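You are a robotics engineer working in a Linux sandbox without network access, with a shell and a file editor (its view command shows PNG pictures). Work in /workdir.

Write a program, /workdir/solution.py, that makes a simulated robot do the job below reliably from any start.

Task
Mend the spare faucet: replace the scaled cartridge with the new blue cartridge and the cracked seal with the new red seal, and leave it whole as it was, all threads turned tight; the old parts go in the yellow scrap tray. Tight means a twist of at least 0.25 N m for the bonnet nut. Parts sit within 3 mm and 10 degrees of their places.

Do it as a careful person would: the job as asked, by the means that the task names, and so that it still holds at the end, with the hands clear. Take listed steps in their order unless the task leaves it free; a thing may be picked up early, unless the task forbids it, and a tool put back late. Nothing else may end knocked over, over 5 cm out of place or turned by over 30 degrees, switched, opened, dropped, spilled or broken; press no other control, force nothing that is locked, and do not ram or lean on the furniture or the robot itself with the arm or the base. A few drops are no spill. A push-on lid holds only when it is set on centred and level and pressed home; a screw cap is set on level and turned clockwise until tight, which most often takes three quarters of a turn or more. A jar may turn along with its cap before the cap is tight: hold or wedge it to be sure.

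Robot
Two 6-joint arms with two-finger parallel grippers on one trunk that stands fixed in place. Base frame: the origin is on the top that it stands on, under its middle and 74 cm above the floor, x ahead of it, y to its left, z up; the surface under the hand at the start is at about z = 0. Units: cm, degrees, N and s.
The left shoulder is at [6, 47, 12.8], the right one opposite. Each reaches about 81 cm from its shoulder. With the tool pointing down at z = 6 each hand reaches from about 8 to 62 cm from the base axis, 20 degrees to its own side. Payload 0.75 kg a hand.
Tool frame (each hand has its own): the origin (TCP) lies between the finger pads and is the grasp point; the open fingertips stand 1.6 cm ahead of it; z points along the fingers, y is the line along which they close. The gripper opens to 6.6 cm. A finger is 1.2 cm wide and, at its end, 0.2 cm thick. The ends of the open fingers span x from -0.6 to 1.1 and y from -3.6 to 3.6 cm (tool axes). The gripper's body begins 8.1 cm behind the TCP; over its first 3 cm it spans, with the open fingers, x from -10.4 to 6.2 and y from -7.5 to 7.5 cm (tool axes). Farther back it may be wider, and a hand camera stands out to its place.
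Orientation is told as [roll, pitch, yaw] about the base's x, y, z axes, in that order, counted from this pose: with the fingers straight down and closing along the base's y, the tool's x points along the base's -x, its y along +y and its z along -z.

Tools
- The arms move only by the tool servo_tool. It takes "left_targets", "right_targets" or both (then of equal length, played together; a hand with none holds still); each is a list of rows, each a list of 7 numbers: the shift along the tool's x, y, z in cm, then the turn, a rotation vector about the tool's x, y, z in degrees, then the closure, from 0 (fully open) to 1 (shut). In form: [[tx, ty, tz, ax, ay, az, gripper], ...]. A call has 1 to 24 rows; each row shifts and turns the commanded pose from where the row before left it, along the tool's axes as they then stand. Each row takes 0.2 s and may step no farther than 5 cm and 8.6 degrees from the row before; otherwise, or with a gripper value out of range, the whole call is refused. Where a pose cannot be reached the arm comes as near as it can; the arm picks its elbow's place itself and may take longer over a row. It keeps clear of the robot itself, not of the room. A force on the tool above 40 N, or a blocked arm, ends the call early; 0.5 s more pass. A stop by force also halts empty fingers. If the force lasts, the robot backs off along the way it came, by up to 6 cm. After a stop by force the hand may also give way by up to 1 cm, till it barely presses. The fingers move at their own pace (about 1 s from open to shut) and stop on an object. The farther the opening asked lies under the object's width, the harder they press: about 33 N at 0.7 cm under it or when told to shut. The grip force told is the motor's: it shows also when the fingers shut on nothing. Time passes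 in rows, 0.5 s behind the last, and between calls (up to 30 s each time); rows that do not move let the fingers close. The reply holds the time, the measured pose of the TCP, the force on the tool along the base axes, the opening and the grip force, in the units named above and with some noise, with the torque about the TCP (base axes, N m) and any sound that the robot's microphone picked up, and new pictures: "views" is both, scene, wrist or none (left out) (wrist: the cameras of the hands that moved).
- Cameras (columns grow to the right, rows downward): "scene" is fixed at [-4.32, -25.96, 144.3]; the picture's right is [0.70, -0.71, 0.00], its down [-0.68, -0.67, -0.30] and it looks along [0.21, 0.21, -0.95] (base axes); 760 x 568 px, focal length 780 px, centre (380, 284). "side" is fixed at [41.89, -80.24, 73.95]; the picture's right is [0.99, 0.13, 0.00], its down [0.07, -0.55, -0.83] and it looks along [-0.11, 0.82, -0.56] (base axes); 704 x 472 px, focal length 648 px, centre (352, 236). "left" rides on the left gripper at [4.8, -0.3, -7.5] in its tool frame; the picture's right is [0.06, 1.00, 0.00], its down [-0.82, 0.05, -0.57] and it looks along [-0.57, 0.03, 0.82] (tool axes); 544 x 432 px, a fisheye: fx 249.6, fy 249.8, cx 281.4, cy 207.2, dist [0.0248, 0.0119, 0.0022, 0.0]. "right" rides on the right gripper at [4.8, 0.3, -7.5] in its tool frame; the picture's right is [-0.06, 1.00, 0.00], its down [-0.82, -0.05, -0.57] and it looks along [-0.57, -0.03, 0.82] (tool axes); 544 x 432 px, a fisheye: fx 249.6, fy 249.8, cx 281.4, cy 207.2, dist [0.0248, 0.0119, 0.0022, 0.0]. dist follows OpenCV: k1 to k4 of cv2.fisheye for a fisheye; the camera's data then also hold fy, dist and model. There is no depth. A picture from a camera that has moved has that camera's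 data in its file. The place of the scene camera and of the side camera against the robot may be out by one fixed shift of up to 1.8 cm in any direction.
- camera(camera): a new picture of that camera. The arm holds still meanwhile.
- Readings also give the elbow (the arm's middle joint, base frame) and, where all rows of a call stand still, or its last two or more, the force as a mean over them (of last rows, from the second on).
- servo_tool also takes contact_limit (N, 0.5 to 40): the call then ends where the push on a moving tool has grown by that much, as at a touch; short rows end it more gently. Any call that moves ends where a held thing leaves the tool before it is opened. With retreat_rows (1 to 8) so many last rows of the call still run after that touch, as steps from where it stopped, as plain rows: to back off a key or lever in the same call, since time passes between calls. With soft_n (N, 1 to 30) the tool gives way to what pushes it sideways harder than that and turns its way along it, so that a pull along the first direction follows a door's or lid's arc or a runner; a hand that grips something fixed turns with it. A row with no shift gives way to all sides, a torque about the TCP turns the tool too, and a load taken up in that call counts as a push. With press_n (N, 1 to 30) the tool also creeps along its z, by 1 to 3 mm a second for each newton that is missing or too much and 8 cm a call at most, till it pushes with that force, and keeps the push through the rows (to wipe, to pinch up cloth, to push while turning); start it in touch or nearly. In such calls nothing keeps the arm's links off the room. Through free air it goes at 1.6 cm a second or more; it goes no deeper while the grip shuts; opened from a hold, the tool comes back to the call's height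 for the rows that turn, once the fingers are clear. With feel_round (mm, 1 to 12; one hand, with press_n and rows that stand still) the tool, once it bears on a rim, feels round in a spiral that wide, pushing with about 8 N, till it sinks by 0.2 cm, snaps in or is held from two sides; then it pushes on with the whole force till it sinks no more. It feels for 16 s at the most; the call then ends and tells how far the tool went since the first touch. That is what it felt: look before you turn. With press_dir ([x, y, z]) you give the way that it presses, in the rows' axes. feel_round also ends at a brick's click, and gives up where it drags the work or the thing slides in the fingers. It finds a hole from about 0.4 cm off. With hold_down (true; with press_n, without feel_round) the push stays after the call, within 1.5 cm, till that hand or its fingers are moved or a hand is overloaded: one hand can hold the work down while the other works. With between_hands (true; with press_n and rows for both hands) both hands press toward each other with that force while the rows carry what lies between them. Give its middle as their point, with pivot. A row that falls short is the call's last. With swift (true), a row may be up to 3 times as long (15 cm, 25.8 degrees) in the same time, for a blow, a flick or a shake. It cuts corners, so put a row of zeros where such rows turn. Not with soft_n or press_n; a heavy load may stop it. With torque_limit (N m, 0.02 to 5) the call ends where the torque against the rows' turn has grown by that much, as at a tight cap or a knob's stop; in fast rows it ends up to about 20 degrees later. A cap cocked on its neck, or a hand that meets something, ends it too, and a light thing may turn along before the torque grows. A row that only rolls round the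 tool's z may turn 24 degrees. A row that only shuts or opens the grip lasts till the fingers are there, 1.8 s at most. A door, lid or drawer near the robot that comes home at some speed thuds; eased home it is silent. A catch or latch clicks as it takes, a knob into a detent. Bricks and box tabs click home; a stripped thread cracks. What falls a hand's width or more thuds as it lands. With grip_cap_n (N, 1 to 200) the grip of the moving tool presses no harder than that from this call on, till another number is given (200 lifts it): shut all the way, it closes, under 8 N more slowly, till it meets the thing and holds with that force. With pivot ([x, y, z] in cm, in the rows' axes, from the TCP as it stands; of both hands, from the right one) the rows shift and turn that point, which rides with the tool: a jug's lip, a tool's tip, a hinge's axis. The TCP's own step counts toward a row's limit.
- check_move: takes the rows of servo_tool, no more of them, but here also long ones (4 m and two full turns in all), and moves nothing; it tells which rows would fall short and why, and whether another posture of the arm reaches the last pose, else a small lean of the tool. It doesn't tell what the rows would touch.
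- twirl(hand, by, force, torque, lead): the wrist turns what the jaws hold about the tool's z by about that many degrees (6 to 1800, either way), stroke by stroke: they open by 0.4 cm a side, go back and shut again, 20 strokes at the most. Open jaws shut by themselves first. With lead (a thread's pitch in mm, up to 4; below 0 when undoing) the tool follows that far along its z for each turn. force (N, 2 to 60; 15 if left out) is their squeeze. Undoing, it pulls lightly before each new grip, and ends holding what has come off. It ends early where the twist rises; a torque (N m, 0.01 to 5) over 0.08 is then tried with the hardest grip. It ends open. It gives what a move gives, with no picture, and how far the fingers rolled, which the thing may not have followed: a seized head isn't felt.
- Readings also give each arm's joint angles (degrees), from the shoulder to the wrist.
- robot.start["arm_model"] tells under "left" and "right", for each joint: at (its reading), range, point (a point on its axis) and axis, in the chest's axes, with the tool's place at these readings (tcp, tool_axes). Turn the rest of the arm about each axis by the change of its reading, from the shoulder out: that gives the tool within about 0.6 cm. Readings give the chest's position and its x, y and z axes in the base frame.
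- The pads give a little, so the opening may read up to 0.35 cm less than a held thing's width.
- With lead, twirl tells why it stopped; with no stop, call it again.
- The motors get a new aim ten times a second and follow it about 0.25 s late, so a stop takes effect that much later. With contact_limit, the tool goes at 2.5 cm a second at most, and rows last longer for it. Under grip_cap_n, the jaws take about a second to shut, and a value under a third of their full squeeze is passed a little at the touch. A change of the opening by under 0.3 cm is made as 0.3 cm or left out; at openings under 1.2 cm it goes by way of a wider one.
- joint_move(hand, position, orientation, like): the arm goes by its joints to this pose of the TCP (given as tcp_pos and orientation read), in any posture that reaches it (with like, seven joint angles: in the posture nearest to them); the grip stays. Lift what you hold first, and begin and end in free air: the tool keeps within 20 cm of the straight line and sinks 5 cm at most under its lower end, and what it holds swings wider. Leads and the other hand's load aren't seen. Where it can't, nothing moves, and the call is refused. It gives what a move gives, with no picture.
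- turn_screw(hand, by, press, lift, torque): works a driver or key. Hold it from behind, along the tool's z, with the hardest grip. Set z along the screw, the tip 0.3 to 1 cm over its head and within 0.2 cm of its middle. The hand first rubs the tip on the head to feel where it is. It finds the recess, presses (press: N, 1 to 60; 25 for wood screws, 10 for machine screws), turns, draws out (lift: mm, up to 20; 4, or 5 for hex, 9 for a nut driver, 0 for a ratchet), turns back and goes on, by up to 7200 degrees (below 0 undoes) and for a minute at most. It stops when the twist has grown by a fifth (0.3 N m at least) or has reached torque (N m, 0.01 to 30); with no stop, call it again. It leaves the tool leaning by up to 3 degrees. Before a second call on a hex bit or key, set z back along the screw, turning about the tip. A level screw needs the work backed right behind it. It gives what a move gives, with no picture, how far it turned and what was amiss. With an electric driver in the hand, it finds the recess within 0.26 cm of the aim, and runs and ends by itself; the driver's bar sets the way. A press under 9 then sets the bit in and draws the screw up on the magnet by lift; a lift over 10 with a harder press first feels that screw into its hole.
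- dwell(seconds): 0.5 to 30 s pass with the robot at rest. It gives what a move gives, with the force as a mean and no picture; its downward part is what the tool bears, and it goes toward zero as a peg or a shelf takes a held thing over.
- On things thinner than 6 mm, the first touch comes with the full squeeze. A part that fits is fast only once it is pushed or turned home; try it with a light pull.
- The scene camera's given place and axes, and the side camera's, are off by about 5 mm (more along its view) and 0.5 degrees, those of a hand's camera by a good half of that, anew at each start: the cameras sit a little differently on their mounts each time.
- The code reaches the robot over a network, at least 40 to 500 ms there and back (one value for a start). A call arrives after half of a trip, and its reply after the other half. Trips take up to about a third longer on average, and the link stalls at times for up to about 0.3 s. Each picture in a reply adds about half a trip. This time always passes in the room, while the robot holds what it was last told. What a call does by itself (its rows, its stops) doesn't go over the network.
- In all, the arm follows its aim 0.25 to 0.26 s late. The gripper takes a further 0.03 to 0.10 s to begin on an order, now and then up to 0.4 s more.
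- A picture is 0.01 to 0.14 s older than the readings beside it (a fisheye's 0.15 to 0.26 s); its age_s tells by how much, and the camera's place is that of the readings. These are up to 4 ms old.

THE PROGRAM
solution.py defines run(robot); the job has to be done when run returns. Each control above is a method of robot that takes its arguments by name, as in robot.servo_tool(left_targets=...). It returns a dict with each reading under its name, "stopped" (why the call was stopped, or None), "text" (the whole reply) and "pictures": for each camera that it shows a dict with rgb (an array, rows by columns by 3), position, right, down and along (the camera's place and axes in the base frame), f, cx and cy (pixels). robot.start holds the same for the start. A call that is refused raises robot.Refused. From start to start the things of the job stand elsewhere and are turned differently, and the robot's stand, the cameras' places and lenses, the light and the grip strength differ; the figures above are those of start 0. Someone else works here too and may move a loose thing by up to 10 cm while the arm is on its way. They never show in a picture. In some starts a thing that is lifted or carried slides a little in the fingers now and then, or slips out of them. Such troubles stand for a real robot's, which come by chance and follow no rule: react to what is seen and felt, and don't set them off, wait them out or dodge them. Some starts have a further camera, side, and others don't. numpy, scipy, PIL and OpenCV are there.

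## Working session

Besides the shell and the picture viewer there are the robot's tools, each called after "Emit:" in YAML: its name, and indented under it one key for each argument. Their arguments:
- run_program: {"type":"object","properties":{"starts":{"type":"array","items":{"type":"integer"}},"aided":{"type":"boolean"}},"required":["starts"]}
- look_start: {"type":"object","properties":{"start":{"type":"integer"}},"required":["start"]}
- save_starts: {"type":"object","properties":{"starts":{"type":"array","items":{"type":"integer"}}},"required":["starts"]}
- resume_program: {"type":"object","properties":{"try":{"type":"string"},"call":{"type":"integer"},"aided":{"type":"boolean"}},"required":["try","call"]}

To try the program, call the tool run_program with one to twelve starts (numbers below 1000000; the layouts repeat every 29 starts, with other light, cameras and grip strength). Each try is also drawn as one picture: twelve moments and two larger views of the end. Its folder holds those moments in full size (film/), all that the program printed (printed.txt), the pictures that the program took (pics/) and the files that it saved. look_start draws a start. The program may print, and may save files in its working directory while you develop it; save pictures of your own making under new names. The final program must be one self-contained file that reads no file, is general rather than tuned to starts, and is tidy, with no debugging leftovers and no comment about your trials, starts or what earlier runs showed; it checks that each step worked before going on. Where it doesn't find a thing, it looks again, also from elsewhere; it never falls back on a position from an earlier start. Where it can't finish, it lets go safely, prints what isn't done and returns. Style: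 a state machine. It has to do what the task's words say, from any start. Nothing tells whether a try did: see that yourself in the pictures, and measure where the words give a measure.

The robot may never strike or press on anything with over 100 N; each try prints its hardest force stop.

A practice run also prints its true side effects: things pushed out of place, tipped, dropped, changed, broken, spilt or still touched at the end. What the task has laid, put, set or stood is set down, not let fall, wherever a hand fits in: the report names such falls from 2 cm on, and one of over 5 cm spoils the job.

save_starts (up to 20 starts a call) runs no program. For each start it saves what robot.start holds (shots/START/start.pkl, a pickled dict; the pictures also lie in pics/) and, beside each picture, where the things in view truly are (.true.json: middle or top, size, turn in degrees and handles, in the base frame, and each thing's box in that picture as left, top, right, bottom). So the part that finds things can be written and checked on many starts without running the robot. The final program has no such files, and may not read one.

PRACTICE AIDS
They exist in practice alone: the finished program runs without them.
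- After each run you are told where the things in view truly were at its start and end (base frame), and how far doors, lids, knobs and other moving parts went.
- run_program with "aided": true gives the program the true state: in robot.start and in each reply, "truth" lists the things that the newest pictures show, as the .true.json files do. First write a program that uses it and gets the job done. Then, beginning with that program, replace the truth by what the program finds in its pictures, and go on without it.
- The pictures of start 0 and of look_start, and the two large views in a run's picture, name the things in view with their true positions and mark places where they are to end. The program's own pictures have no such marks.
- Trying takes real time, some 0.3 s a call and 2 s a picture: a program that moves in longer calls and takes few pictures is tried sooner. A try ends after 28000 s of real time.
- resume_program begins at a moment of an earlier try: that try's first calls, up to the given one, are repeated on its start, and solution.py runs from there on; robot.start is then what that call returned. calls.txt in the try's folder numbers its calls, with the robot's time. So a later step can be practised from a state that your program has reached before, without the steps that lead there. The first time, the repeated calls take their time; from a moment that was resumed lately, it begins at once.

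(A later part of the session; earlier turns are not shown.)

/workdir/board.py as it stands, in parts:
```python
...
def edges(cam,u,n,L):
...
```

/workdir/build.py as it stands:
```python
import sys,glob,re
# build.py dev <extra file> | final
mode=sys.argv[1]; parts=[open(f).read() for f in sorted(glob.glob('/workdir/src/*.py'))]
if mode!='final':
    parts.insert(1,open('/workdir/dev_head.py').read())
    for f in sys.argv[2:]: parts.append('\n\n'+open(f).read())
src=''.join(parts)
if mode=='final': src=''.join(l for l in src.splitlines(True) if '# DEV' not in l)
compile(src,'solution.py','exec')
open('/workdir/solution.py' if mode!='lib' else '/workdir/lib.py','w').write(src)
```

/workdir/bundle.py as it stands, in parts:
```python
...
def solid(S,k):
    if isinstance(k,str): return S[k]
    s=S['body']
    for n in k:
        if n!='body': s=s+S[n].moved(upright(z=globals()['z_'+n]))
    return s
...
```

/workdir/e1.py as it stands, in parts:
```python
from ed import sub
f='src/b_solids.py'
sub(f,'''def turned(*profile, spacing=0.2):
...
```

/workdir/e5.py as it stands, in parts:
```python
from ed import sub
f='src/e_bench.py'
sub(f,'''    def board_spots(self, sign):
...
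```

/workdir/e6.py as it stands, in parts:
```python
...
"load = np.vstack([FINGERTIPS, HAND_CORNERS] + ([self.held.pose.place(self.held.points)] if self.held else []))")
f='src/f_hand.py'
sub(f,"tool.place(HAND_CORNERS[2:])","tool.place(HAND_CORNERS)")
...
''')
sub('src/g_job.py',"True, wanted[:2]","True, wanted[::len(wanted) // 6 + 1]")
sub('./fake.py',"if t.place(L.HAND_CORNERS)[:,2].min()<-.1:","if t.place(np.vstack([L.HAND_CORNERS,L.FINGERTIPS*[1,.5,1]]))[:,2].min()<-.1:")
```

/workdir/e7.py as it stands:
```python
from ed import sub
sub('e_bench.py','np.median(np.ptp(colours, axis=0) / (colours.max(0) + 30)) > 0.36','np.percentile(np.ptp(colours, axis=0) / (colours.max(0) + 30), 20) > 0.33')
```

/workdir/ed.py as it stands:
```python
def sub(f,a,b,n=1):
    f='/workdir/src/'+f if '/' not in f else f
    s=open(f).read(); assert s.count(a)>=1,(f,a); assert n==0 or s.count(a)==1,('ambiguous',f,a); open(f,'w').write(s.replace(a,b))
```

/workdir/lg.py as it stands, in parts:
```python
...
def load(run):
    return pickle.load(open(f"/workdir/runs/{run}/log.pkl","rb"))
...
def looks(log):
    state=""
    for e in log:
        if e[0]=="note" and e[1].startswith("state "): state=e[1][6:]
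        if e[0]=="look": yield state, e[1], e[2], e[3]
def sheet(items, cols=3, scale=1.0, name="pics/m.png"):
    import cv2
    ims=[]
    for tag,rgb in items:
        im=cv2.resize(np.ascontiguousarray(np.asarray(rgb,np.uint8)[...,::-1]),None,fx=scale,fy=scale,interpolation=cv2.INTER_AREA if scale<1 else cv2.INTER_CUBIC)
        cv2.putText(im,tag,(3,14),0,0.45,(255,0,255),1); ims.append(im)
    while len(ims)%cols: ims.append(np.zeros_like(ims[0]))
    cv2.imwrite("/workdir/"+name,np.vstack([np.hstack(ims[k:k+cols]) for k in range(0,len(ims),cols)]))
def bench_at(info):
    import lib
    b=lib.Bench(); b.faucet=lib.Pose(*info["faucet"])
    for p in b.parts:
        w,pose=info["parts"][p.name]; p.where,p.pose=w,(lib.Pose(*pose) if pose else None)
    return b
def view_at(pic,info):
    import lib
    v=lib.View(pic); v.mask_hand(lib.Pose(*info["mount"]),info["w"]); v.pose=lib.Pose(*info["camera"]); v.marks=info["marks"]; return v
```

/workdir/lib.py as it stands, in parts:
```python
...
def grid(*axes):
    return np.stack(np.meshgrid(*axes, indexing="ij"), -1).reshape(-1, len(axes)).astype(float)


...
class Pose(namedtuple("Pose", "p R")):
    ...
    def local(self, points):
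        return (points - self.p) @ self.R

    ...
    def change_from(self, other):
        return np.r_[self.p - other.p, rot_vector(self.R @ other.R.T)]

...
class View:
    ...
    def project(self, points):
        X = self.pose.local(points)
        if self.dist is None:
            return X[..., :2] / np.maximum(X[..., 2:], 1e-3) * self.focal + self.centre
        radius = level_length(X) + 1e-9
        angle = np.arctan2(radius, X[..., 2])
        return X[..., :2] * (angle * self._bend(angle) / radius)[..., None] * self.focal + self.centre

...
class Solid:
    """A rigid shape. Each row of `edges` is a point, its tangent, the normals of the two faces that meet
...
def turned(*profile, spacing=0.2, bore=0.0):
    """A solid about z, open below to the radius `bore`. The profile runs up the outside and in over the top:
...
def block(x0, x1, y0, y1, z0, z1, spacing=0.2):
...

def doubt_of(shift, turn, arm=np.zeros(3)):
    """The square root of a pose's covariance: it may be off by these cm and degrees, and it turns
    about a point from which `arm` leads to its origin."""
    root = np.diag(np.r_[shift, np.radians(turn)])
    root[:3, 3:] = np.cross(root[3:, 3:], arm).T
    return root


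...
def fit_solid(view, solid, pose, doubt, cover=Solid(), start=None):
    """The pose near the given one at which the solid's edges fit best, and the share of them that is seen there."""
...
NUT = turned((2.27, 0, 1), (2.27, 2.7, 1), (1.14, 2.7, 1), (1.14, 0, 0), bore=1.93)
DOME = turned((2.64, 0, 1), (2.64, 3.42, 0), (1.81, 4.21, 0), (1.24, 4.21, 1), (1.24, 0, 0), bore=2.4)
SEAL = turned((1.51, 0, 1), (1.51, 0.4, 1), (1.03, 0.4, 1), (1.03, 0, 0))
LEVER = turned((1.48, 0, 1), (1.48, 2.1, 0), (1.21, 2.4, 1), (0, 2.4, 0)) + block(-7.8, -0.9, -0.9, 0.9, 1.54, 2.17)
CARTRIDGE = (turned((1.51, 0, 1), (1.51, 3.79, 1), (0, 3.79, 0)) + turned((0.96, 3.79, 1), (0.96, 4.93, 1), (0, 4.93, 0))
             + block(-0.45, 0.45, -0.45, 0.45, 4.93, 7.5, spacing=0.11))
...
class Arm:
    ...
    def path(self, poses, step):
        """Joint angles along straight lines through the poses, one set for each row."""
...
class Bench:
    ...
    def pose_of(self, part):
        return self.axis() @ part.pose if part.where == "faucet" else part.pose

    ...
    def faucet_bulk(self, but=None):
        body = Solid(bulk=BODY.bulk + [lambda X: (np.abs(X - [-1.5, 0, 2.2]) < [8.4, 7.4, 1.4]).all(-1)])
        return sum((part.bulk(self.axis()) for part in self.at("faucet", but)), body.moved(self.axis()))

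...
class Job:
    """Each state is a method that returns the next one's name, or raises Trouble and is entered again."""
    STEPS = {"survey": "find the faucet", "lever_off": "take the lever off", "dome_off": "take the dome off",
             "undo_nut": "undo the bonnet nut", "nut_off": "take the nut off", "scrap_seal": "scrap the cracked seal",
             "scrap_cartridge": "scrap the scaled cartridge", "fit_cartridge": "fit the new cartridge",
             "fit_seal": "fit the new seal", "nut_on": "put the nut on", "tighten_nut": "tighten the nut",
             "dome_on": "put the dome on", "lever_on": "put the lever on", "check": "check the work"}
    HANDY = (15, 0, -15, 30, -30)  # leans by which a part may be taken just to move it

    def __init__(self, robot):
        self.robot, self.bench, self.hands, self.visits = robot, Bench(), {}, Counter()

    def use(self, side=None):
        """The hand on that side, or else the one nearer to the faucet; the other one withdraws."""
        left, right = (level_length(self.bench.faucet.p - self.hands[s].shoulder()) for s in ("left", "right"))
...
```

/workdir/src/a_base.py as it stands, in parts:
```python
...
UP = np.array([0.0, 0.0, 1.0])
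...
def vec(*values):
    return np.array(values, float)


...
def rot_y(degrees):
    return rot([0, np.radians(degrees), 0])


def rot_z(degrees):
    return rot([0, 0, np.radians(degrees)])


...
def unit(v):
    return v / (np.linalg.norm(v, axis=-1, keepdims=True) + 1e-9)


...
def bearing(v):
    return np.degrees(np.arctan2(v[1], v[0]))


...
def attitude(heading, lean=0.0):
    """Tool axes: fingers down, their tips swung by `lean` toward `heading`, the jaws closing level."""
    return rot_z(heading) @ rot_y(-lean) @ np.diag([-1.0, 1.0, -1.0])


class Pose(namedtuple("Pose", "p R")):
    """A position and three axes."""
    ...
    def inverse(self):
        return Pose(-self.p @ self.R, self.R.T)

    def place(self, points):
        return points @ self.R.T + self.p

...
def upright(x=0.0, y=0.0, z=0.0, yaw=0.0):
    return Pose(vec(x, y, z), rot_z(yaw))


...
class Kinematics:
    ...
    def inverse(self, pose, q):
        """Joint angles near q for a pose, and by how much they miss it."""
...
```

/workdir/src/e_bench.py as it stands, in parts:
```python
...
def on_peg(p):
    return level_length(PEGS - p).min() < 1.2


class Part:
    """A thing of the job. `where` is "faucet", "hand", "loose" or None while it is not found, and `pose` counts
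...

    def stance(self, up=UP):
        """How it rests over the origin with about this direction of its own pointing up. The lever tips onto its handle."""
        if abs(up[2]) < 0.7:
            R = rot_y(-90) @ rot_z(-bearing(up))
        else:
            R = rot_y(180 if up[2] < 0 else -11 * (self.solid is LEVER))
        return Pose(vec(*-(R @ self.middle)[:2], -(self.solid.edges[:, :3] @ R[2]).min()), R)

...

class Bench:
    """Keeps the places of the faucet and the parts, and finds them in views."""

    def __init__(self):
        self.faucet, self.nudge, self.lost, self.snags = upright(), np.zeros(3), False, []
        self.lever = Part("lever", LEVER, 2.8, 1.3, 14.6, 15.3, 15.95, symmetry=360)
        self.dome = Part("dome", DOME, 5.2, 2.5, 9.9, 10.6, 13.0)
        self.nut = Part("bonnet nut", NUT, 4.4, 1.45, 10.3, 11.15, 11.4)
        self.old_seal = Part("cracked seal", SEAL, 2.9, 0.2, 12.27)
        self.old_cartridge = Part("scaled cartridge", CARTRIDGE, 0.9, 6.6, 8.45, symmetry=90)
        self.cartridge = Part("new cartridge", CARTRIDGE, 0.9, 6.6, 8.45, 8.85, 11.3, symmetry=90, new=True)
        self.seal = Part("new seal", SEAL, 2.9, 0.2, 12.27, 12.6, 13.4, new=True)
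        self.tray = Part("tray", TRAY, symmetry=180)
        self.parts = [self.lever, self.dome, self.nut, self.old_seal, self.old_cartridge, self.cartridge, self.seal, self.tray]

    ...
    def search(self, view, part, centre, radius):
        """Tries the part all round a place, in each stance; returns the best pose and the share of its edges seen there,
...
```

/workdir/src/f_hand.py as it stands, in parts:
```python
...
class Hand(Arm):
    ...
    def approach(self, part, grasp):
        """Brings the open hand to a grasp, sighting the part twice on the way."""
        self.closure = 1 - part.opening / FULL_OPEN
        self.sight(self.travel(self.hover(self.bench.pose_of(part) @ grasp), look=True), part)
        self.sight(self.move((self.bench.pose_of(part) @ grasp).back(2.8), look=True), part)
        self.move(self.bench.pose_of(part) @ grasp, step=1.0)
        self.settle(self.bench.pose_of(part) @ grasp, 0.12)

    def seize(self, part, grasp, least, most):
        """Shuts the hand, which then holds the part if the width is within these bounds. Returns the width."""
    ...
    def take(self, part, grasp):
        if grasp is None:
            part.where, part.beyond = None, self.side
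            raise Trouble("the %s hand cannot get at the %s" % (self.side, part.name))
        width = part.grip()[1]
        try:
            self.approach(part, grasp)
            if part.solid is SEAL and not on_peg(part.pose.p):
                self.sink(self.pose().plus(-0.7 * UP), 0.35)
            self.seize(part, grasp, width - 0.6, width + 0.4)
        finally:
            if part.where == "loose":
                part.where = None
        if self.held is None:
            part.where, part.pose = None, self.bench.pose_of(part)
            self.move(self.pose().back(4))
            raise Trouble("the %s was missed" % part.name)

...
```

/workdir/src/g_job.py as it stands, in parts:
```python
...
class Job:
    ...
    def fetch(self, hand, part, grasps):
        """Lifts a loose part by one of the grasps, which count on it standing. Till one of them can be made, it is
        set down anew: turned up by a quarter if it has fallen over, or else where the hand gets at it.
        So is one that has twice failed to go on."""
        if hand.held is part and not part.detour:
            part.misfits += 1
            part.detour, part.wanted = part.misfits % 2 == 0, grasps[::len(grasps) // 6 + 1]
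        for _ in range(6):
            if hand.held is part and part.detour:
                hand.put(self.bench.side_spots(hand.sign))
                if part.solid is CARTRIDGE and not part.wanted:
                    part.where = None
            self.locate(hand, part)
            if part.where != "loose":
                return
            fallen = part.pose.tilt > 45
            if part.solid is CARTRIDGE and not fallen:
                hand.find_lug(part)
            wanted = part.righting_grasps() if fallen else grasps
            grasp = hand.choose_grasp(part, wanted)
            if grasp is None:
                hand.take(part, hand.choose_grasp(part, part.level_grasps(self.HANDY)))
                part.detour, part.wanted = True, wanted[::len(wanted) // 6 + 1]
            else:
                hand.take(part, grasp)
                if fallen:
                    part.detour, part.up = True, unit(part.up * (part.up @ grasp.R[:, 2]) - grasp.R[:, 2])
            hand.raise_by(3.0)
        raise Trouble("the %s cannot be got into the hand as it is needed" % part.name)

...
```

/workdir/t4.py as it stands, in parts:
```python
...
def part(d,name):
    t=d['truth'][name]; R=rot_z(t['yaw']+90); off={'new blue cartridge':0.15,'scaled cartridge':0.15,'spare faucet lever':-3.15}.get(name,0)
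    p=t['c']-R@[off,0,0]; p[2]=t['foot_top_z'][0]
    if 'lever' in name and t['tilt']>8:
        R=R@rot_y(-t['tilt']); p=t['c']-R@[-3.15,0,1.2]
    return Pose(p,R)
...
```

```bash
cd /workdir && cat fake.py && cat lg.py && sed -n 1,130p src/a_base.py
```

```text
"""Kinematic stand-in with perfect sight, for dry runs: catches crashes, unreachable poses, lack of room, bad rows."""
import numpy as np, os, sys, json, importlib.util, io, time, traceback
from scipy.spatial.transform import Rotation as Rot
import data
class Refused(Exception): pass
class Fake:
    Refused=Refused
    def __init__(s,i,L,seed=None):
        s.L=L; s.start=data.start(i); T=data.truth(i); s.F=data.F(i); s.notes=[]
        s.kin={h:L.Kinematics(s.start,h) for h in ('left','right')}; s.q={h:s.kin[h].home.copy() for h in s.kin}
        s.c={h:s.kin[h].forward(s.q[h])[0] for h in s.kin}; s.w={h:6.6 for h in s.kin}; s.t=0; s.n=0; s.pics=0
        s.b=b=L.Bench(); b.tray.where,b.tray.pose='loose',L.upright(8,20.5,.87); b.seal.where,b.seal.pose='loose',L.upright(-4,-24,1.7)
        c=[t for n,t in T.items() if 'blue cart' in n][0]; p=np.array(c['centre'])-s.F; s.rng=np.random.RandomState(seed or 0); s.seed=seed
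        b.cartridge.where='loose'
        yaw=c['yaw']+90 if seed is None else s.rng.uniform(0,360)
        b.cartridge.pose=L.upright(p[0],p[1],c['foot_top_z'][0],yaw) if c['tilt']<5 else L.Pose(p+[3.75,0,0],L.rot_z(180)@L.rot_y(90)@L.rot_z(70))
        s.held={h:None for h in s.kin}; s.turns=0.; s.heard=''; s.takes=0; s.drop=((seed//10)%100,seed%10) if (seed or 0)>=1000 else None
    def tool(s,h): return s.kin[h].forward(s.q[h])[0].plus(-s.F)
    def world(s,part):
        if part.where=='hand': return s.tool([h for h in s.held if s.held[h] is part][0])@part.pose
        return s.b.pose_of(part)
    def twin(s,part): return [p for p in s.b.parts if p.name==part.name][0]
    def rep(s,views=None,stopped=None):
        r=dict(s.start); r['t']=round(s.t,1); r['text']=s.heard; s.heard=''; r['stopped']=stopped; s.n+=1
        for h in s.kin:
            p,R=s.kin[h].forward(s.q[h])[0]; r[h+'_tcp_pos']=list(p); r[h+'_orientation']=list(Rot.from_matrix(R@np.diag([-1,1,-1])).as_euler('xyz',degrees=True))
            r[h+'_joint angles']=list(np.degrees(np.insert(s.q[h],2,0))); r[h+'_width']=s.w[h]
        s.pics+=bool(views); return r
    def say(s,*a):
        a=' '.join(str(x) for x in a)
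        if not s.notes or s.notes[-1][:22]!=a[:22]: s.notes.append(a); s.L.dbg('!!!',a)
    def lands(s,part):
        if part.where=='loose' and min(abs(part.pose.tilt-t) for t in (0,11,90,180))>4: s.say('TILTED',part.name,part.pose.tilt)
        if part.where=='loose': part.pose=part.pose.plus((s.floor(part,part.pose)-part.pose.place(part.solid.edges[:,:3])[:,2].min())*s.L.UP)
    def floor(s,part,pose):
        if np.hypot(*pose.p[:2])<1.5: return 10.9 if part is s.b.nut else part.seat
        return s.b.ground(pose.place(part.middle),part)
    def servo_tool(s,left_targets=None,right_targets=None,views=None,**k):
        L,b=s.L,s.b; h,rows=('left',left_targets) if left_targets else ('right',right_targets); stopped=None
        assert 1<=len(rows)<=24; json.dumps([rows,k])
        if k.get('press_n',0)>20: s.heard='heard: snap'
        for r in rows:
            assert np.linalg.norm(r[:3])<=5 and np.linalg.norm(r[3:6])<=(24 if r[3]==r[4]==0 else 8.6) and 0<=r[6]<=1,r
            s.c[h]=goal=s.c[h]@L.Pose(np.array(r[:3]),L.rot(np.radians(r[3:6]))); part=s.held[h]; s.t+=.2
            if part and r[6]<.99:
                pose=s.world(part); s.held[h]=None; on=np.hypot(*pose.p[:2])<1; low=pose.place(part.points)[:,2].min()-s.floor(part,pose)
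                if low>.4: s.say('dropped',part.name,low)
                if on and part.symmetry and abs(L.wrap(pose.yaw))>8: s.say('WRONG YAW',part.name,pose.yaw)
                part.where,part.pose=('faucet',L.upright(z=pose.p[2])) if on else ('loose',pose); s.lands(part); part=None
            if part is b.nut and np.hypot(*s.world(part).p[:2])<1 and s.world(part).p[2]<11 and abs(r[5])>.5 and r[3]==0:
                s.turns=min(s.turns-r[5]/360,4.4)
                if s.turns<0 and 'torque_limit' in k: s.turns=0; stopped='torque'; s.c[h]=s.kin[h].forward(s.q[h])[0]; break
                part.pose=(s.tool(h).inverse()@s.world(part).at_height(10.3+s.turns*.6/4.4))
            elif part:
                pose=goal.plus(-s.F)@part.pose; low=pose.place(part.points)[:,2].min()-s.floor(part,pose)
                if part is b.nut and s.turns<4.39: goal=goal.at_height(s.tool(h).p[2])
                elif low<0: goal=goal.plus(-low*L.UP)
            s.q[h],m=s.kin[h].inverse(goal,s.q[h]); lim=s.kin[h].limits
            if m>0.5 or s.q[h][0]>np.radians(76) or (s.q[h]<lim[:,0]).any() or (s.q[h]>lim[:,1]).any(): s.say('short',h,round(m,2),(goal.p-s.F).round(1),np.degrees(s.q[h]).round())
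            if abs(np.degrees(s.q[h][4]))<7: s.say('singular',h,(goal.p-s.F).round(1),np.degrees(s.q[h]).round())
            t=s.tool(h)
            if not part:
                s.w[h]=6.6*(1-r[6])
                if r[6]>.99 or 'grip_cap_n' in k and k['grip_cap_n']<20:
                    best=[]
                    for p in b.parts[:-1]:
                        if p.where in('faucet','loose'):
                            x,y,z=t.local(b.pose_of(p).place(p.solid.edges[:,:3])).T; m=(z<1.62)&(z>-1.1)&(x>-.16-.2*(1.62-z))&(x<.876+.075*(1.62-z))&(abs(y)<3.3)
                            if m.sum()>2: best.append((round(np.ptp(y[m]),2),-b.parts.index(p),p))
                    if best and r[6]<.99: s.w[h]=max(s.w[h],max(best)[0]-.06)
                    elif best: w,_,p=max(best); p.pose,p.where=t.inverse()@b.pose_of(p),'hand'; s.held[h]=p; s.w[h]=w-.06; s.takes+=1
            elif s.drop and s.takes==s.drop[0] and s.world(part).p[2]>5 and np.hypot(*s.world(part).p[:2])>9:
                st=part.stances(); st=st[s.drop[1]%len(st)]; c=s.world(part).p; things=b.obstacles()
                for _ in range(300):
                    q=c+s.rng.uniform(-9,9,3); pose=L.upright(q[0],q[1],b.ground(q),s.rng.uniform(0,360))@st
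                    if np.linalg.norm(pose.place(part.points)[:,None,:2]-things[:,:2],axis=-1).min()>1 and not L.inside(L.SLAB,q,-2): break
                part.where,part.pose=('loose',pose); s.held[h]=None; s.w[h]=0; s.drop=None; s.say('SLIP',part.name,pose.p.round(),round(pose.tilt)); s.c[h]=s.kin[h].forward(s.q[h])[0]; stopped='left the tool'; break
            for p in b.at('loose')+b.at('faucet')+[None]:
                pts=b.pose_of(p).place(p.points) if p else np.vstack([L.BODY.edges[::29,:3],L.SLAB_RIM[0]])
                near=np.abs(t.local(pts)[:,1])<s.w[h]/2+.25; near&=t.local(pts)[:,2]>-5
                if (~near).any() and L.clearance(t,s.w[h],pts[~near])<.01 and not (p and p.where=='faucet' and np.hypot(*t.p[:2])<1.5): s.say('hand hits',p.name if p else 'body',t.p.round(1))
                if part and np.hypot(*s.world(part).p[:2])>.6 and np.linalg.norm(s.world(part).place(part.points)[:,None]-pts,axis=-1).min()<.3 and not (p is b.tray and b.in_tray(s.world(part).p,1.5)): s.say('load hits',p.name if p else 'body',t.p.round(1))
            if (t.place(L.HAND_BODY)@[1,0,-.35]).max()>19.5: s.say('leaflet',t.p.round(1),(t.place(L.HAND_BODY)@[1,0,-.35]).max())
            if t.place(np.vstack([L.HAND_CORNERS,L.FINGERTIPS*[1,.5,1]]))[:,2].min()<-.1: s.say('floor',t.p.round(1))
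        s.t+=0.6+.2*bool(views); return s.rep(views,stopped)
    def camera(s,camera): s.t+=0.3; return s.rep(True)
    def check_move(s,**k):
        s.t+=.2; rows=list(k.values())[0]; assert len(rows)<=24; return dict(text='fine')
def load(i,seed):
    sp=importlib.util.spec_from_file_location('sol',os.environ.get('SOL','/workdir/solution.py')); L=importlib.util.module_from_spec(sp); sp.loader.exec_module(L)
    L.Arm.FRICTION=np.zeros(6)+1e-4; L.Arm.felt_strain=lambda s:(s.kin.inverse(f.c[s.side],s.q)[0]-s.q)[[1,2]]; L.dump=lambda r:None; f=Fake(i,L,seed); L.START=1; B=L.Bench
    class V:
        def __init__(s,p=None): s.pose=L.upright(); s.marks=np.ones(3)*50
        def posed(s,p): return s
    L.View=V; L.find_board=lambda v:(L.upright(*f.F),.9); L.Arm.look=lambda s,p=None:V(); L.logged=lambda *a:None
    B.sight_faucet=lambda s,v,c=None:True
    def loose(s,v,part,slack=.5):
        t=f.twin(part); w=f.world(t)
        if np.linalg.norm(w.p-part.pose.p)>1.5: return False
        part.pose=part.pose.plus(w.p-part.pose.p); return True
    B.sight_loose=loose
    def held(s,v,arm): arm.held.pose=L.Pose(f.twin(arm.held).pose.p,arm.held.pose.R)
    B.sight_held=lambda s,v,arm:held(s,v,arm) or True; B.sight_seal=lambda s,v,part:np.hypot(*f.world(f.twin(part)).p[:2])<1
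    B.sight_lug=lambda s,v,pose:.5*round(np.cos(np.radians(pose.yaw-f.world(f.b.cartridge).yaw)))
    B.gauge=lambda s,v,part,*a,**k:(f.world(f.twin(part)).p[2],.6*(np.hypot(*f.world(f.twin(part)).p[:2])<1))
    B.tinted_spots=lambda s,v,part:[f.world(f.twin(part)).place(L.UP*2)]
    def search(s,v,part,c,r):
        w=f.world(f.twin(part)); ok=L.level_length(w.place(part.middle)-c)<r+.5
        return (w@L.upright(yaw=-90*(w.yaw%360//90)) if part.symmetry==90 and w.tilt<5 else w),.6*ok
    B.search=search
    def tray(s,v): s.tray.where,s.tray.pose='loose',f.b.tray.pose; return True
    B.search_tray=tray
    return L,f
def one(a):
    i,seed=(int(a),None) if ':' not in a else [int(x) for x in a.split(':')]
    L,f=load(i,seed); out=io.StringIO(); L.DBG[:]=[out]; t0=time.process_time(); so=sys.stdout; sys.stdout=pr=io.StringIO()
    L.run(f); sys.stdout=so; open('/tmp/fake_%s.txt'%a,'w').write(out.getvalue())
    park=[l.split('[')[1].split(']')[0].split()[:2]+[l.split('] ')[1].split()[0]] for l in out.getvalue().splitlines() if l.startswith('== down')]
    return '@@ %s t %.0f calls %d pics %d cpu %.0f | %s | %s | %s'%(a,f.t,f.n,f.pics,time.process_time()-t0,' '.join('%.0f,%.0f%s'%(float(x),float(y),h) for x,y,h in park),pr.getvalue().strip().replace('\n',' / ')[-330:].replace('The faucet is mended.','OK'),f.notes[:5] or '')
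if __name__=='__main__':
    os.environ['OMP_NUM_THREADS']='1'
    from multiprocessing import Pool
    for r in Pool(min(os.cpu_count(),8)).imap(one,sys.argv[1:]): print(r,flush=True)
"""loader for the new log format"""
import pickle, numpy as np, sys
np.set_printoptions(precision=2, suppress=True, linewidth=220)
def load(run):
    return pickle.load(open(f"/workdir/runs/{run}/log.pkl","rb"))
def section(log, name, nth=1):
    out, on, k = [], False, 0
    for e in log:
        if e[0]=="note" and e[1].startswith("state "):
            on = False
            if e[1]=="state "+name:
                k += 1; on = (k==nth or nth==0)
        if on: out.append(e)
    return out
def looks(log):
    state=""
    for e in log:
        if e[0]=="note" and e[1].startswith("state "): state=e[1][6:]
        if e[0]=="look": yield state, e[1], e[2], e[3]
def sheet(items, cols=3, scale=1.0, name="pics/m.png"):
    import cv2
    ims=[]
    for tag,rgb in items:
        im=cv2.resize(np.ascontiguousarray(np.asarray(rgb,np.uint8)[...,::-1]),None,fx=scale,fy=scale,interpolation=cv2.INTER_AREA if scale<1 else cv2.INTER_CUBIC)
        cv2.putText(im,tag,(3,14),0,0.45,(255,0,255),1); ims.append(im)
    while len(ims)%cols: ims.append(np.zeros_like(ims[0]))
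    cv2.imwrite("/workdir/"+name,np.vstack([np.hstack(ims[k:k+cols]) for k in range(0,len(ims),cols)]))
def bench_at(info):
    import lib
    b=lib.Bench(); b.faucet=lib.Pose(*info["faucet"])
    for p in b.parts:
        w,pose=info["parts"][p.name]; p.where,p.pose=w,(lib.Pose(*pose) if pose else None)
    return b
def view_at(pic,info):
    import lib
    v=lib.View(pic); v.mask_hand(lib.Pose(*info["mount"]),info["w"]); v.pose=lib.Pose(*info["camera"]); v.marks=info["marks"]; return v
"""Mends the spare faucet: strips it, scraps the old seal and cartridge, fits the new ones and builds it up again.

The hand cameras find everything by fitting the parts' known shapes to picture edges. Lengths are in cm."""
import copy
import re
from collections import Counter, namedtuple, namedtuple

import cv2
import numpy as np
from scipy.spatial import cKDTree

UP = np.array([0.0, 0.0, 1.0])
FULL_OPEN = 6.6


class Trouble(Exception):
    """A step did not work out."""


# ---------------------------------------------------------------- geometry

def vec(*values):
    return np.array(values, float)


def rot(v):
    return cv2.Rodrigues(np.asarray(v, float))[0]


def rot_vector(R):
    return cv2.Rodrigues(np.ascontiguousarray(R))[0].ravel()


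def rot_y(degrees):
    return rot([0, np.radians(degrees), 0])


def rot_z(degrees):
    return rot([0, 0, np.radians(degrees)])


def nearest_rotation(M):
    u, _, v = np.linalg.svd(M)
    return u @ v


def unit(v):
    return v / (np.linalg.norm(v, axis=-1, keepdims=True) + 1e-9)


def wrap(degrees, period=360):
    return (degrees + period / 2) % period - period / 2


def bearing(v):
    return np.degrees(np.arctan2(v[1], v[0]))


def level_length(v):
    return np.hypot(v[..., 0], v[..., 1])


def grid(*axes):
    return np.stack(np.meshgrid(*axes, indexing="ij"), -1).reshape(-1, len(axes)).astype(float)


def attitude(heading, lean=0.0):
    """Tool axes: fingers down, their tips swung by `lean` toward `heading`, the jaws closing level."""
    return rot_z(heading) @ rot_y(-lean) @ np.diag([-1.0, 1.0, -1.0])


class Pose(namedtuple("Pose", "p R")):
    """A position and three axes."""

    def __matmul__(self, other):
        return Pose(self.place(other.p), self.R @ other.R)

    def inverse(self):
        return Pose(-self.p @ self.R, self.R.T)

    def place(self, points):
        return points @ self.R.T + self.p

    def local(self, points):
        return (points - self.p) @ self.R

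    def plus(self, shift):
        return Pose(self.p + shift, self.R)

    def changed(self, change):
        return Pose(self.p + change[:3], rot(change[3:]) @ self.R)

    def change_from(self, other):
        return np.r_[self.p - other.p, rot_vector(self.R @ other.R.T)]

    def at_height(self, z):
        return Pose(vec(self.p[0], self.p[1], z), self.R)

    def back(self, distance):
        return self.plus(-distance * self.R[:, 2])

    @property
    def yaw(self):
        return bearing(self.R[:, 1]) - 90

    @property
    def tilt(self):
        return np.degrees(np.arccos(np.clip(self.R[2, 2], -1, 1)))


def upright(x=0.0, y=0.0, z=0.0, yaw=0.0):
    return Pose(vec(x, y, z), rot_z(yaw))


def read_pose(reply, side):
    roll, pitch, yaw = reply[side + "_orientation"]
    return Pose(vec(*reply[side + "_tcp_pos"]), rot_z(yaw) @ rot_y(pitch) @ rot([np.radians(roll), 0, 0]) @ attitude(0))


class Kinematics:
    """The arm's six turning joints, as robot.start describes them."""
    JOINTS = [0, 1, 3, 4, 5, 6]

    def __init__(self, start, side):
        model = start["arm_model"][side]
        chest = np.array(start["chest position"])
        self.home = np.radians(model["at"])[self.JOINTS]
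        self.limits = np.radians(model["range"])[self.JOINTS]
        self.points = np.array(model["point"])[self.JOINTS] + chest
        self.axes = unit(np.array(model["axis"])[self.JOINTS])
```

```bash
cd /workdir && cat > /tmp/e.py <<'EOF'
from ed import sub
sub('a_base.py','Counter, namedtuple, namedtuple','Counter, namedtuple')
s=open('src/e_bench.py').read()
a=s.index('    def stance(self, up=UP):'); b=s.index('class Bench:')
s=s[:a]+'''    def standing(self, up):
        """Its pose on the ground over the origin with this direction of its own pointing up."""
        R = rot_y(-np.degrees(np.arccos(up[2]))) @ rot_z(-bearing(up))
        return Pose(vec(*-(R @ self.middle)[:2], -(self.solid.edges[:, :3] @ R[2]).min()), R)

    def stance(self, up):
        """How it is set down when about this direction is to point up."""
        return self.standing(unit(up * [1, 1, 0]) if abs(up[2]) < 0.7 else np.sign(up[2]) * UP)

    def stances(self):
        """Upright, on its side and upside down, as far as it can rest so."""
        count = {NUT: 3, DOME: 3, CARTRIDGE: 2, SEAL: 2}.get(self.solid, 1)
        return [self.standing(up) for up in (UP, vec(1, 0, 0), -UP)[:count]]

    def fallen(self):
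        return self.where == "loose" and self.pose.tilt > 45

    def grasp(self, heading, lean):
        """A tool pose in the part's own frame."""
        R = attitude(heading, lean)
        return Pose(UP * self.hold - R @ self.pad, R)

    def grip(self):
        """The point at which the jaws take it and how wide it is there: a lying cartridge by its body."""
        return (UP * 2.3, 3.05) if self.solid is CARTRIDGE and self.fallen() else (UP * self.hold, self.width)

    def grasps_with(self, attitudes):
        point = self.pose.place(self.grip()[0])
        return [self.pose.inverse() @ Pose(point - R @ self.pad, R) for R in attitudes]

    def level_grasps(self, leans):
        """The grasps with level jaws and these leans that suit the loose part as it rests now."""
        if 45 < self.pose.tilt < 135:
            headings = bearing(self.pose.R[:, 2]) + vec(0, 180)
        else:
            headings = self.pose.yaw + np.arange(0, 360, min(self.symmetry, 180) or 15)
        return self.grasps_with(attitude(heading, lean) for lean in leans for heading in headings)

    def righting_grasps(self):
        """The grasps from which a quarter turn about the jaws' line brings a fallen part nearer to upright."""
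        return [grasp for grasp in self.level_grasps((52, -38)) if grasp.R[2, 2] < 0 or self.pose.tilt > 135]


class Lever(Part):
    """It rests on its hub and on the end of its handle. A fallen one is taken by that end and reared up aslant,
    so that it topples a quarter turn nearer to upright when it is let go."""
    RESTS = unit(vec([0.19, 0, 1], [0.03, 0, -1], [0.075, 1, 0], [0.075, -1, 0]))

    def stance(self, up):
        return self.standing(self.RESTS[0] if up[2] > 0.7 else unit(np.abs(self.pose.R[1]) - [1, 0, 0]))

    def stances(self):
        return [self.standing(up) for up in self.RESTS]

    def grip(self):
        return (vec(-6.3, 0, 1.85), 1.8 if self.pose.tilt > 135 else 0.7) if self.fallen() else super().grip()

    def level_grasps(self, leans):
        return self.righting_grasps() if self.fallen() else super().level_grasps(leans)

    def righting_grasps(self):
        heading = bearing(self.pose.R[:, 0])
        return self.grasps_with(attitude(heading + 180 * (lean < 0), lean) for lean in (35, 20, -30))


'''+s[b:]
open('src/e_bench.py','w').write(s)
sub('e_bench.py','self.lever = Part("lever"','self.lever = Lever("lever"')
sub('f_hand.py','''        width = part.grip()[1]
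        try:
            self.approach(part, grasp)
            if part.solid is SEAL and not on_peg(part.pose.p):
''','''        point, width = part.grip()
        try:
            self.approach(part, grasp)
            if part.where == "loose" and part.standing(part.pose.R[2]).place(point)[2] < 0.7 and not on_peg(part.pose.p):
''')
sub('f_hand.py','self.seize(part, grasp, width - 0.6, width + 0.4)','self.seize(part, grasp, max(width - 0.6, 0.25), width + 0.4)')
sub('g_job.py','fallen = part.pose.tilt > 45','fallen = part.fallen()')
EOF
PYTHONPATH=. python3 /tmp/e.py; grep -n "raise_by" src/*.py; python3 build.py lib; cat > t24.py <<'EOF'
import lg, lib, numpy as np, time
start,log=lg.load('011_start4')
k=0
for state,side,pic,info in lg.looks(log):
    if info['n']<14: continue
    b=lg.bench_at(info); v=lg.view_at(pic,info); t0=time.time()
    print('look',info['n'],v.pose.p)
    pose,share=b.search(v,b.lever,lib.vec(-4,10.9,0) if k else lib.vec(7,9,0),12 if k else 3)
    print(' ->',share,pose.p,pose.tilt,lib.bearing(pose.R[:,0]),'%.1fs'%(time.time()-t0)); k+=1
    if k>4: break
EOF
OMP_NUM_THREADS=1 python3 t24.py
```

```text
src/f_hand.py:245:    def raise_by(self, height, step=0.7):
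src/f_hand.py:252:        self.raise_by(self.bench.top() + 1.0 - self.carried().p[2])
src/g_job.py:36:                other.raise_by(3.0)
src/g_job.py:108:            hand.raise_by(1.1, step=0.25)
src/g_job.py:124:                hand.raise_by(3.0)
src/g_job.py:179:            hand.raise_by(3.0)
look 16 [-8.69 16.93 19.65]
  SEARCH lever 3 11 0.32 [8.35 8.51 1.08] -259 0.00 [ 7.02 11.56  1.14] -210 
  SEARCH lever 3 178 0.00 [ 7.24 11.43  3.3 ] -30 0.00 [ 6.44 11.69  3.3 ] -29 
  SEARCH lever 3 90 0.14 [8.88 6.56 2.43] -107 0.12 [6.01 8.1  2.37] -108 
  SEARCH lever 3 90 0.42 [9.25 8.71 2.25] -5 0.23 [9.35 8.99 2.33] -119 
 -> 0.42073071002960205 [9.25 8.71 2.25] 90.56111116397538 93.02521222133454 1.7s
look 18 [-3.55 20.34 29.74]
  SEARCH lever 12 11 0.40 [ 8.45 -0.12  1.13] -268 0.35 [6.15 6.14 1.16] 6 
  SEARCH lever 12 178 0.43 [ 8.45 -0.25  3.31] -87 0.43 [ 0.69 10.53  3.28] -13 
  SEARCH lever 12 90 0.37 [ 5.04 11.95  2.38] -91 0.36 [-12.62   5.     1.53] -177 
  SEARCH lever 12 90 0.32 [ 5.12 16.66  2.7 ] 82 0.32 [ 5.07 16.67  2.7 ] 85 
 -> 0.43090924620628357 [ 8.45 -0.25  3.31] 178.48394370877145 93.07591739131838 21.0s
look 20 [ 4.32 13.6  19.65]
  SEARCH lever 12 11 0.32 [ 0.38 10.81  1.07] -194 0.31 [ 0.39 10.79  1.03] -194 
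  SEARCH lever 12 178 0.47 [ 0.62 10.45  3.13] -13 0.45 [ 0.63 10.45  3.13] -13 
  SEARCH lever 12 90 0.63 [ 6.09 16.66  2.74] -267 0.59 [ 7.45 16.32  2.76] -268 
 -> 0.6286149024963379 [ 6.09 16.66  2.74] 90.2921716712453 -0.33839730678296365 13.7s
look 22 [-11.4   17.49  30.27]
  SEARCH lever 12 11 0.39 [ 0.57 10.78  1.15] -192 0.38 [ 0.58 10.79  1.17] -192 
  SEARCH lever 12 178 0.58 [ 0.77 10.68  3.28] -13 0.58 [ 0.75 10.68  3.31] -13 
 -> 0.5769137740135193 [ 0.77 10.68  3.28] 178.0164160065518 167.13877100396488 10.2s
look 24 [-12.63   7.19  19.47]
  SEARCH lever 12 11 0.46 [ 3.69 15.13  1.58] -178 0.44 [ 3.63 15.17  1.6 ] -179 
  SEARCH lever 12 178 0.52 [ 3.96 15.27  3.68] 2 0.51 [ 3.94 15.27  3.69] 2 
  SEARCH lever 12 90 0.39 [ 4.95 15.22  2.71] 19 0.35 [ 3.42 13.97  2.65] -102 
  SEARCH lever 12 90 0.47 [ 3.65 15.91  2.53] -268 0.46 [ 3.48 15.83  2.75] 89 
 -> 0.5173250436782837 [ 3.96 15.27  3.68] 177.98601819193257 -177.91483329483682 19.2s
```

```bash
cd /workdir && cat > t25.py <<'EOF'
import lg, lib, numpy as np
start,log=lg.load('011_start4')
items=[(str(info['n']),pic['rgb']) for state,side,pic,info in lg.looks(log) if info['n']>=14][:6]
lg.sheet(items,3,0.85)
EOF
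python3 t25.py
```

```text
(no output)
```

View /workdir/pics/m.png

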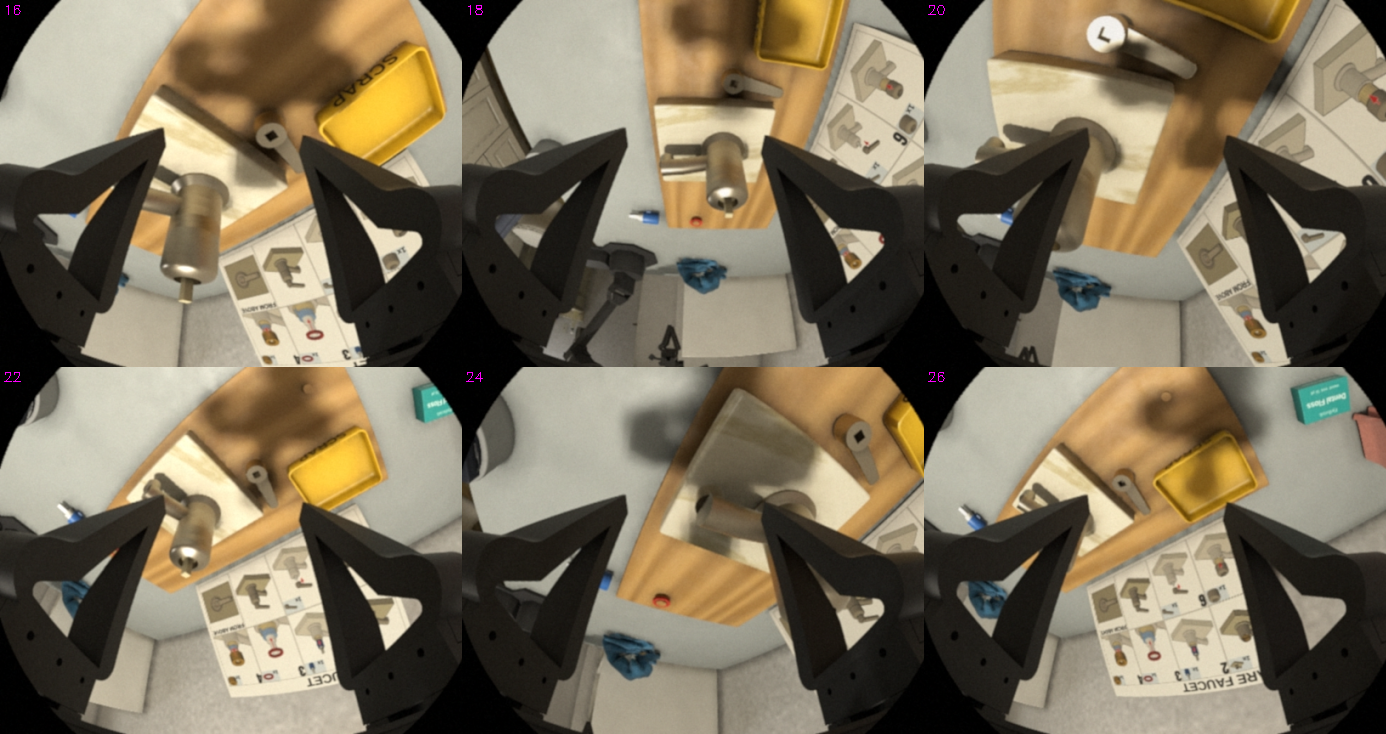

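```bash
cd /workdir && cat > t26.py <<'EOF'
import lg, lib, numpy as np, cv2
from lib import *
start,log=lg.load('011_start4')
L=[(pic,info) for state,side,pic,info in lg.looks(log) if info['n']>=14]
items=[]
for k in (2,4,0):
    pic,info=L[k]; b=lg.bench_at(info); v=lg.view_at(pic,info)
    st=upright(0.7,10.65,0.9,-13)@b.lever.stances()[1]
    pose,share=fit_solid(v,LEVER,st,doubt_of([.4,.4,.1],[.3,.3,5]),b.faucet_bulk()); print(share,pose.p,pose.tilt)
    for z in (1.54,0.0):
        xs=np.arange(-9,2.5,.02); ys=np.arange(-2,2,.02)
        P=pose.place(grid(xs,ys,[z])).reshape(len(xs),len(ys),3).transpose(1,0,2)
        uv=v.project(P).astype(np.float32); im=cv2.remap(np.asarray(pic['rgb']),uv[...,0],uv[...,1],cv2.INTER_CUBIC)
        for x in range(-8,3): im[::6,int((x+9)/.02)]=(255,0,0)
        for y in (-1,-.5,0,.5,1): im[int((y+2)/.02),::6]=(0,0,255)
        items.append((f'{k} z{z}',im))
lg.sheet(items,2,1.1)
EOF
python3 t26.py
```

```text
0.3960026204586029 [ 0.69 10.46  3.31] 178.28060465883212
0.48105862736701965 [ 0.77 10.67  3.31] 178.30844007153507
0.46668487787246704 [ 0.78 10.61  3.31] 178.2605031551559
```

View /workdir/pics/m.png

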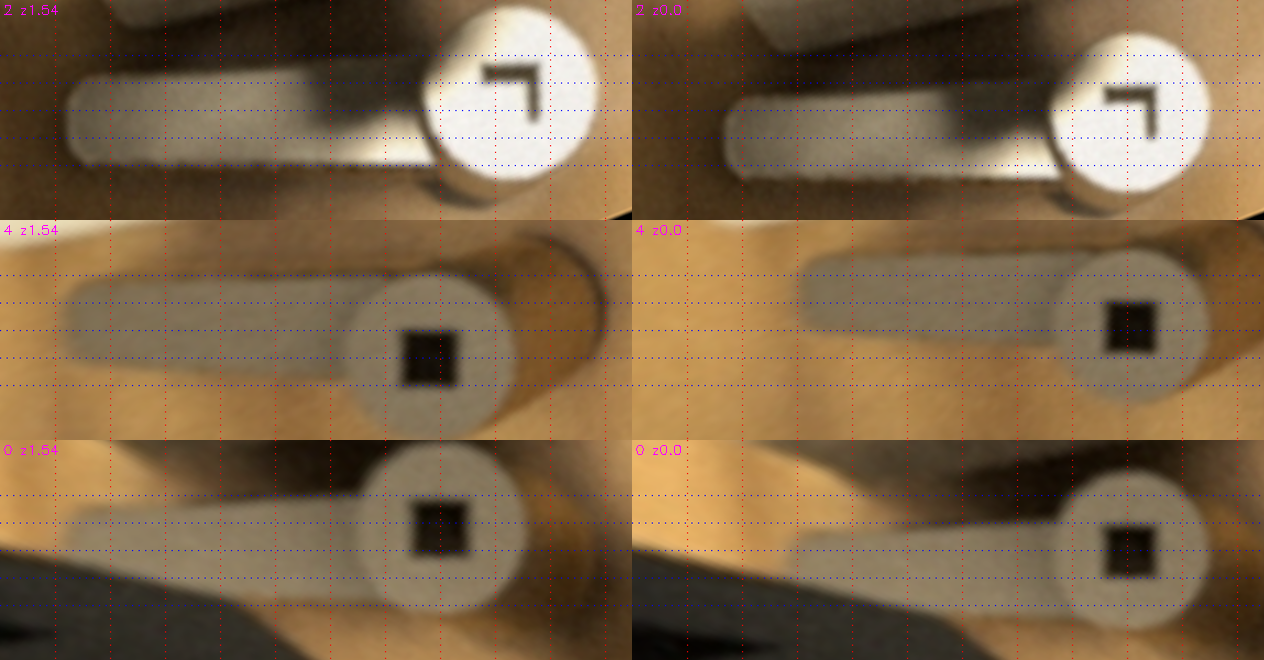

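```bash
cd /workdir && cp lib.py /tmp/lib_old.py && cat > /tmp/e.py <<'EOF'
from ed import sub
sub('b_solids.py','''def doubt_of(''','''def tapered(solid, rate):
    """The solid, its width along y changed by this share for each cm along x."""
    def scale(X):
        return 1 + rate * X[..., :1] * [0, 1, 0]

    edges = np.c_[solid.edges[:, :3] * scale(solid.edges), solid.edges[:, 3:]]
    return Solid(edges, [lambda X, test=test: test(X / np.maximum(scale(X), 0.1)) for test in solid.bulk])


def doubt_of(''')
sub('b_solids.py','''LEVER = turned((1.48, 0, 1), (1.48, 2.1, 0), (1.21, 2.4, 1), (0, 2.4, 0)) + block(-7.8, -0.9, -0.9, 0.9, 1.54, 2.17)
''','''LEVER = (turned((1.48, 0, 1), (1.48, 2.1, 0), (1.21, 2.4, 1), (0, 2.4, 0)) + block(-0.45, 0.45, -0.45, 0.45, 0, 0.02)
         + tapered(block(-7.8, -0.9, -1.07, 1.07, 1.54, 2.17), 0.043))
''')
EOF
PYTHONPATH=. python3 /tmp/e.py; python3 build.py lib; cat > t27.py <<'EOF'
import lg, lib, numpy as np, sys, glob
sys.path.insert(0,'/tmp'); import lib_old
from lib import *
res={}
for run in ['014_start32','014_start36','014_start39','014_start48','014_start50','016_start205','016_start219']:
    start,log=lg.load(run)
    for state,side,pic,info in lg.looks(log):
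        if state not in('lever_off','lever_on'): continue
        b=lg.bench_at(info); v=lg.view_at(pic,info); p=b.lever
        if p.where is None: continue
        if p.where=='hand': pose=v.pose@Pose(*info['mount']).inverse()@p.pose
        else: pose=b.pose_of(p)
        if np.linalg.norm(pose.p-v.pose.p)>22: continue
        out=[fit_solid(v,S,pose,doubt_of([.2,.2,.2],[1,2,2]),b.faucet_bulk(p)) for S in (lib_old.LEVER,LEVER)]
        if max(o[1] for o in out)<.35: continue
        res.setdefault(p.where,[]).append(np.r_[out[0][1],out[1][1],out[0][0].local(out[1][0].p),np.degrees(out[1][0].change_from(out[0][0])[3:])])
for k,r in res.items(): r=np.array(r); print(k,len(r),r.mean(0),r.std(0)[2:],r[:,:2].min(0))
EOF
OMP_NUM_THREADS=1 python3 t27.py
```

```text
faucet 31 [ 0.5   0.55  0.03  0.   -0.04  0.01 -0.14 -0.03] [0.05 0.03 0.06 0.14 0.81 0.69] [0.39 0.47]
hand 63 [ 0.55  0.65  0.02 -0.   -0.01  0.02 -0.13  0.5 ] [0.08 0.02 0.04 0.19 0.54 0.35] [0.38 0.45]
loose 21 [ 0.62  0.67 -0.    0.01 -0.    0.03  0.15 -0.03] [0.05 0.   0.05 0.24 0.23 0.52] [0.42 0.46]
```

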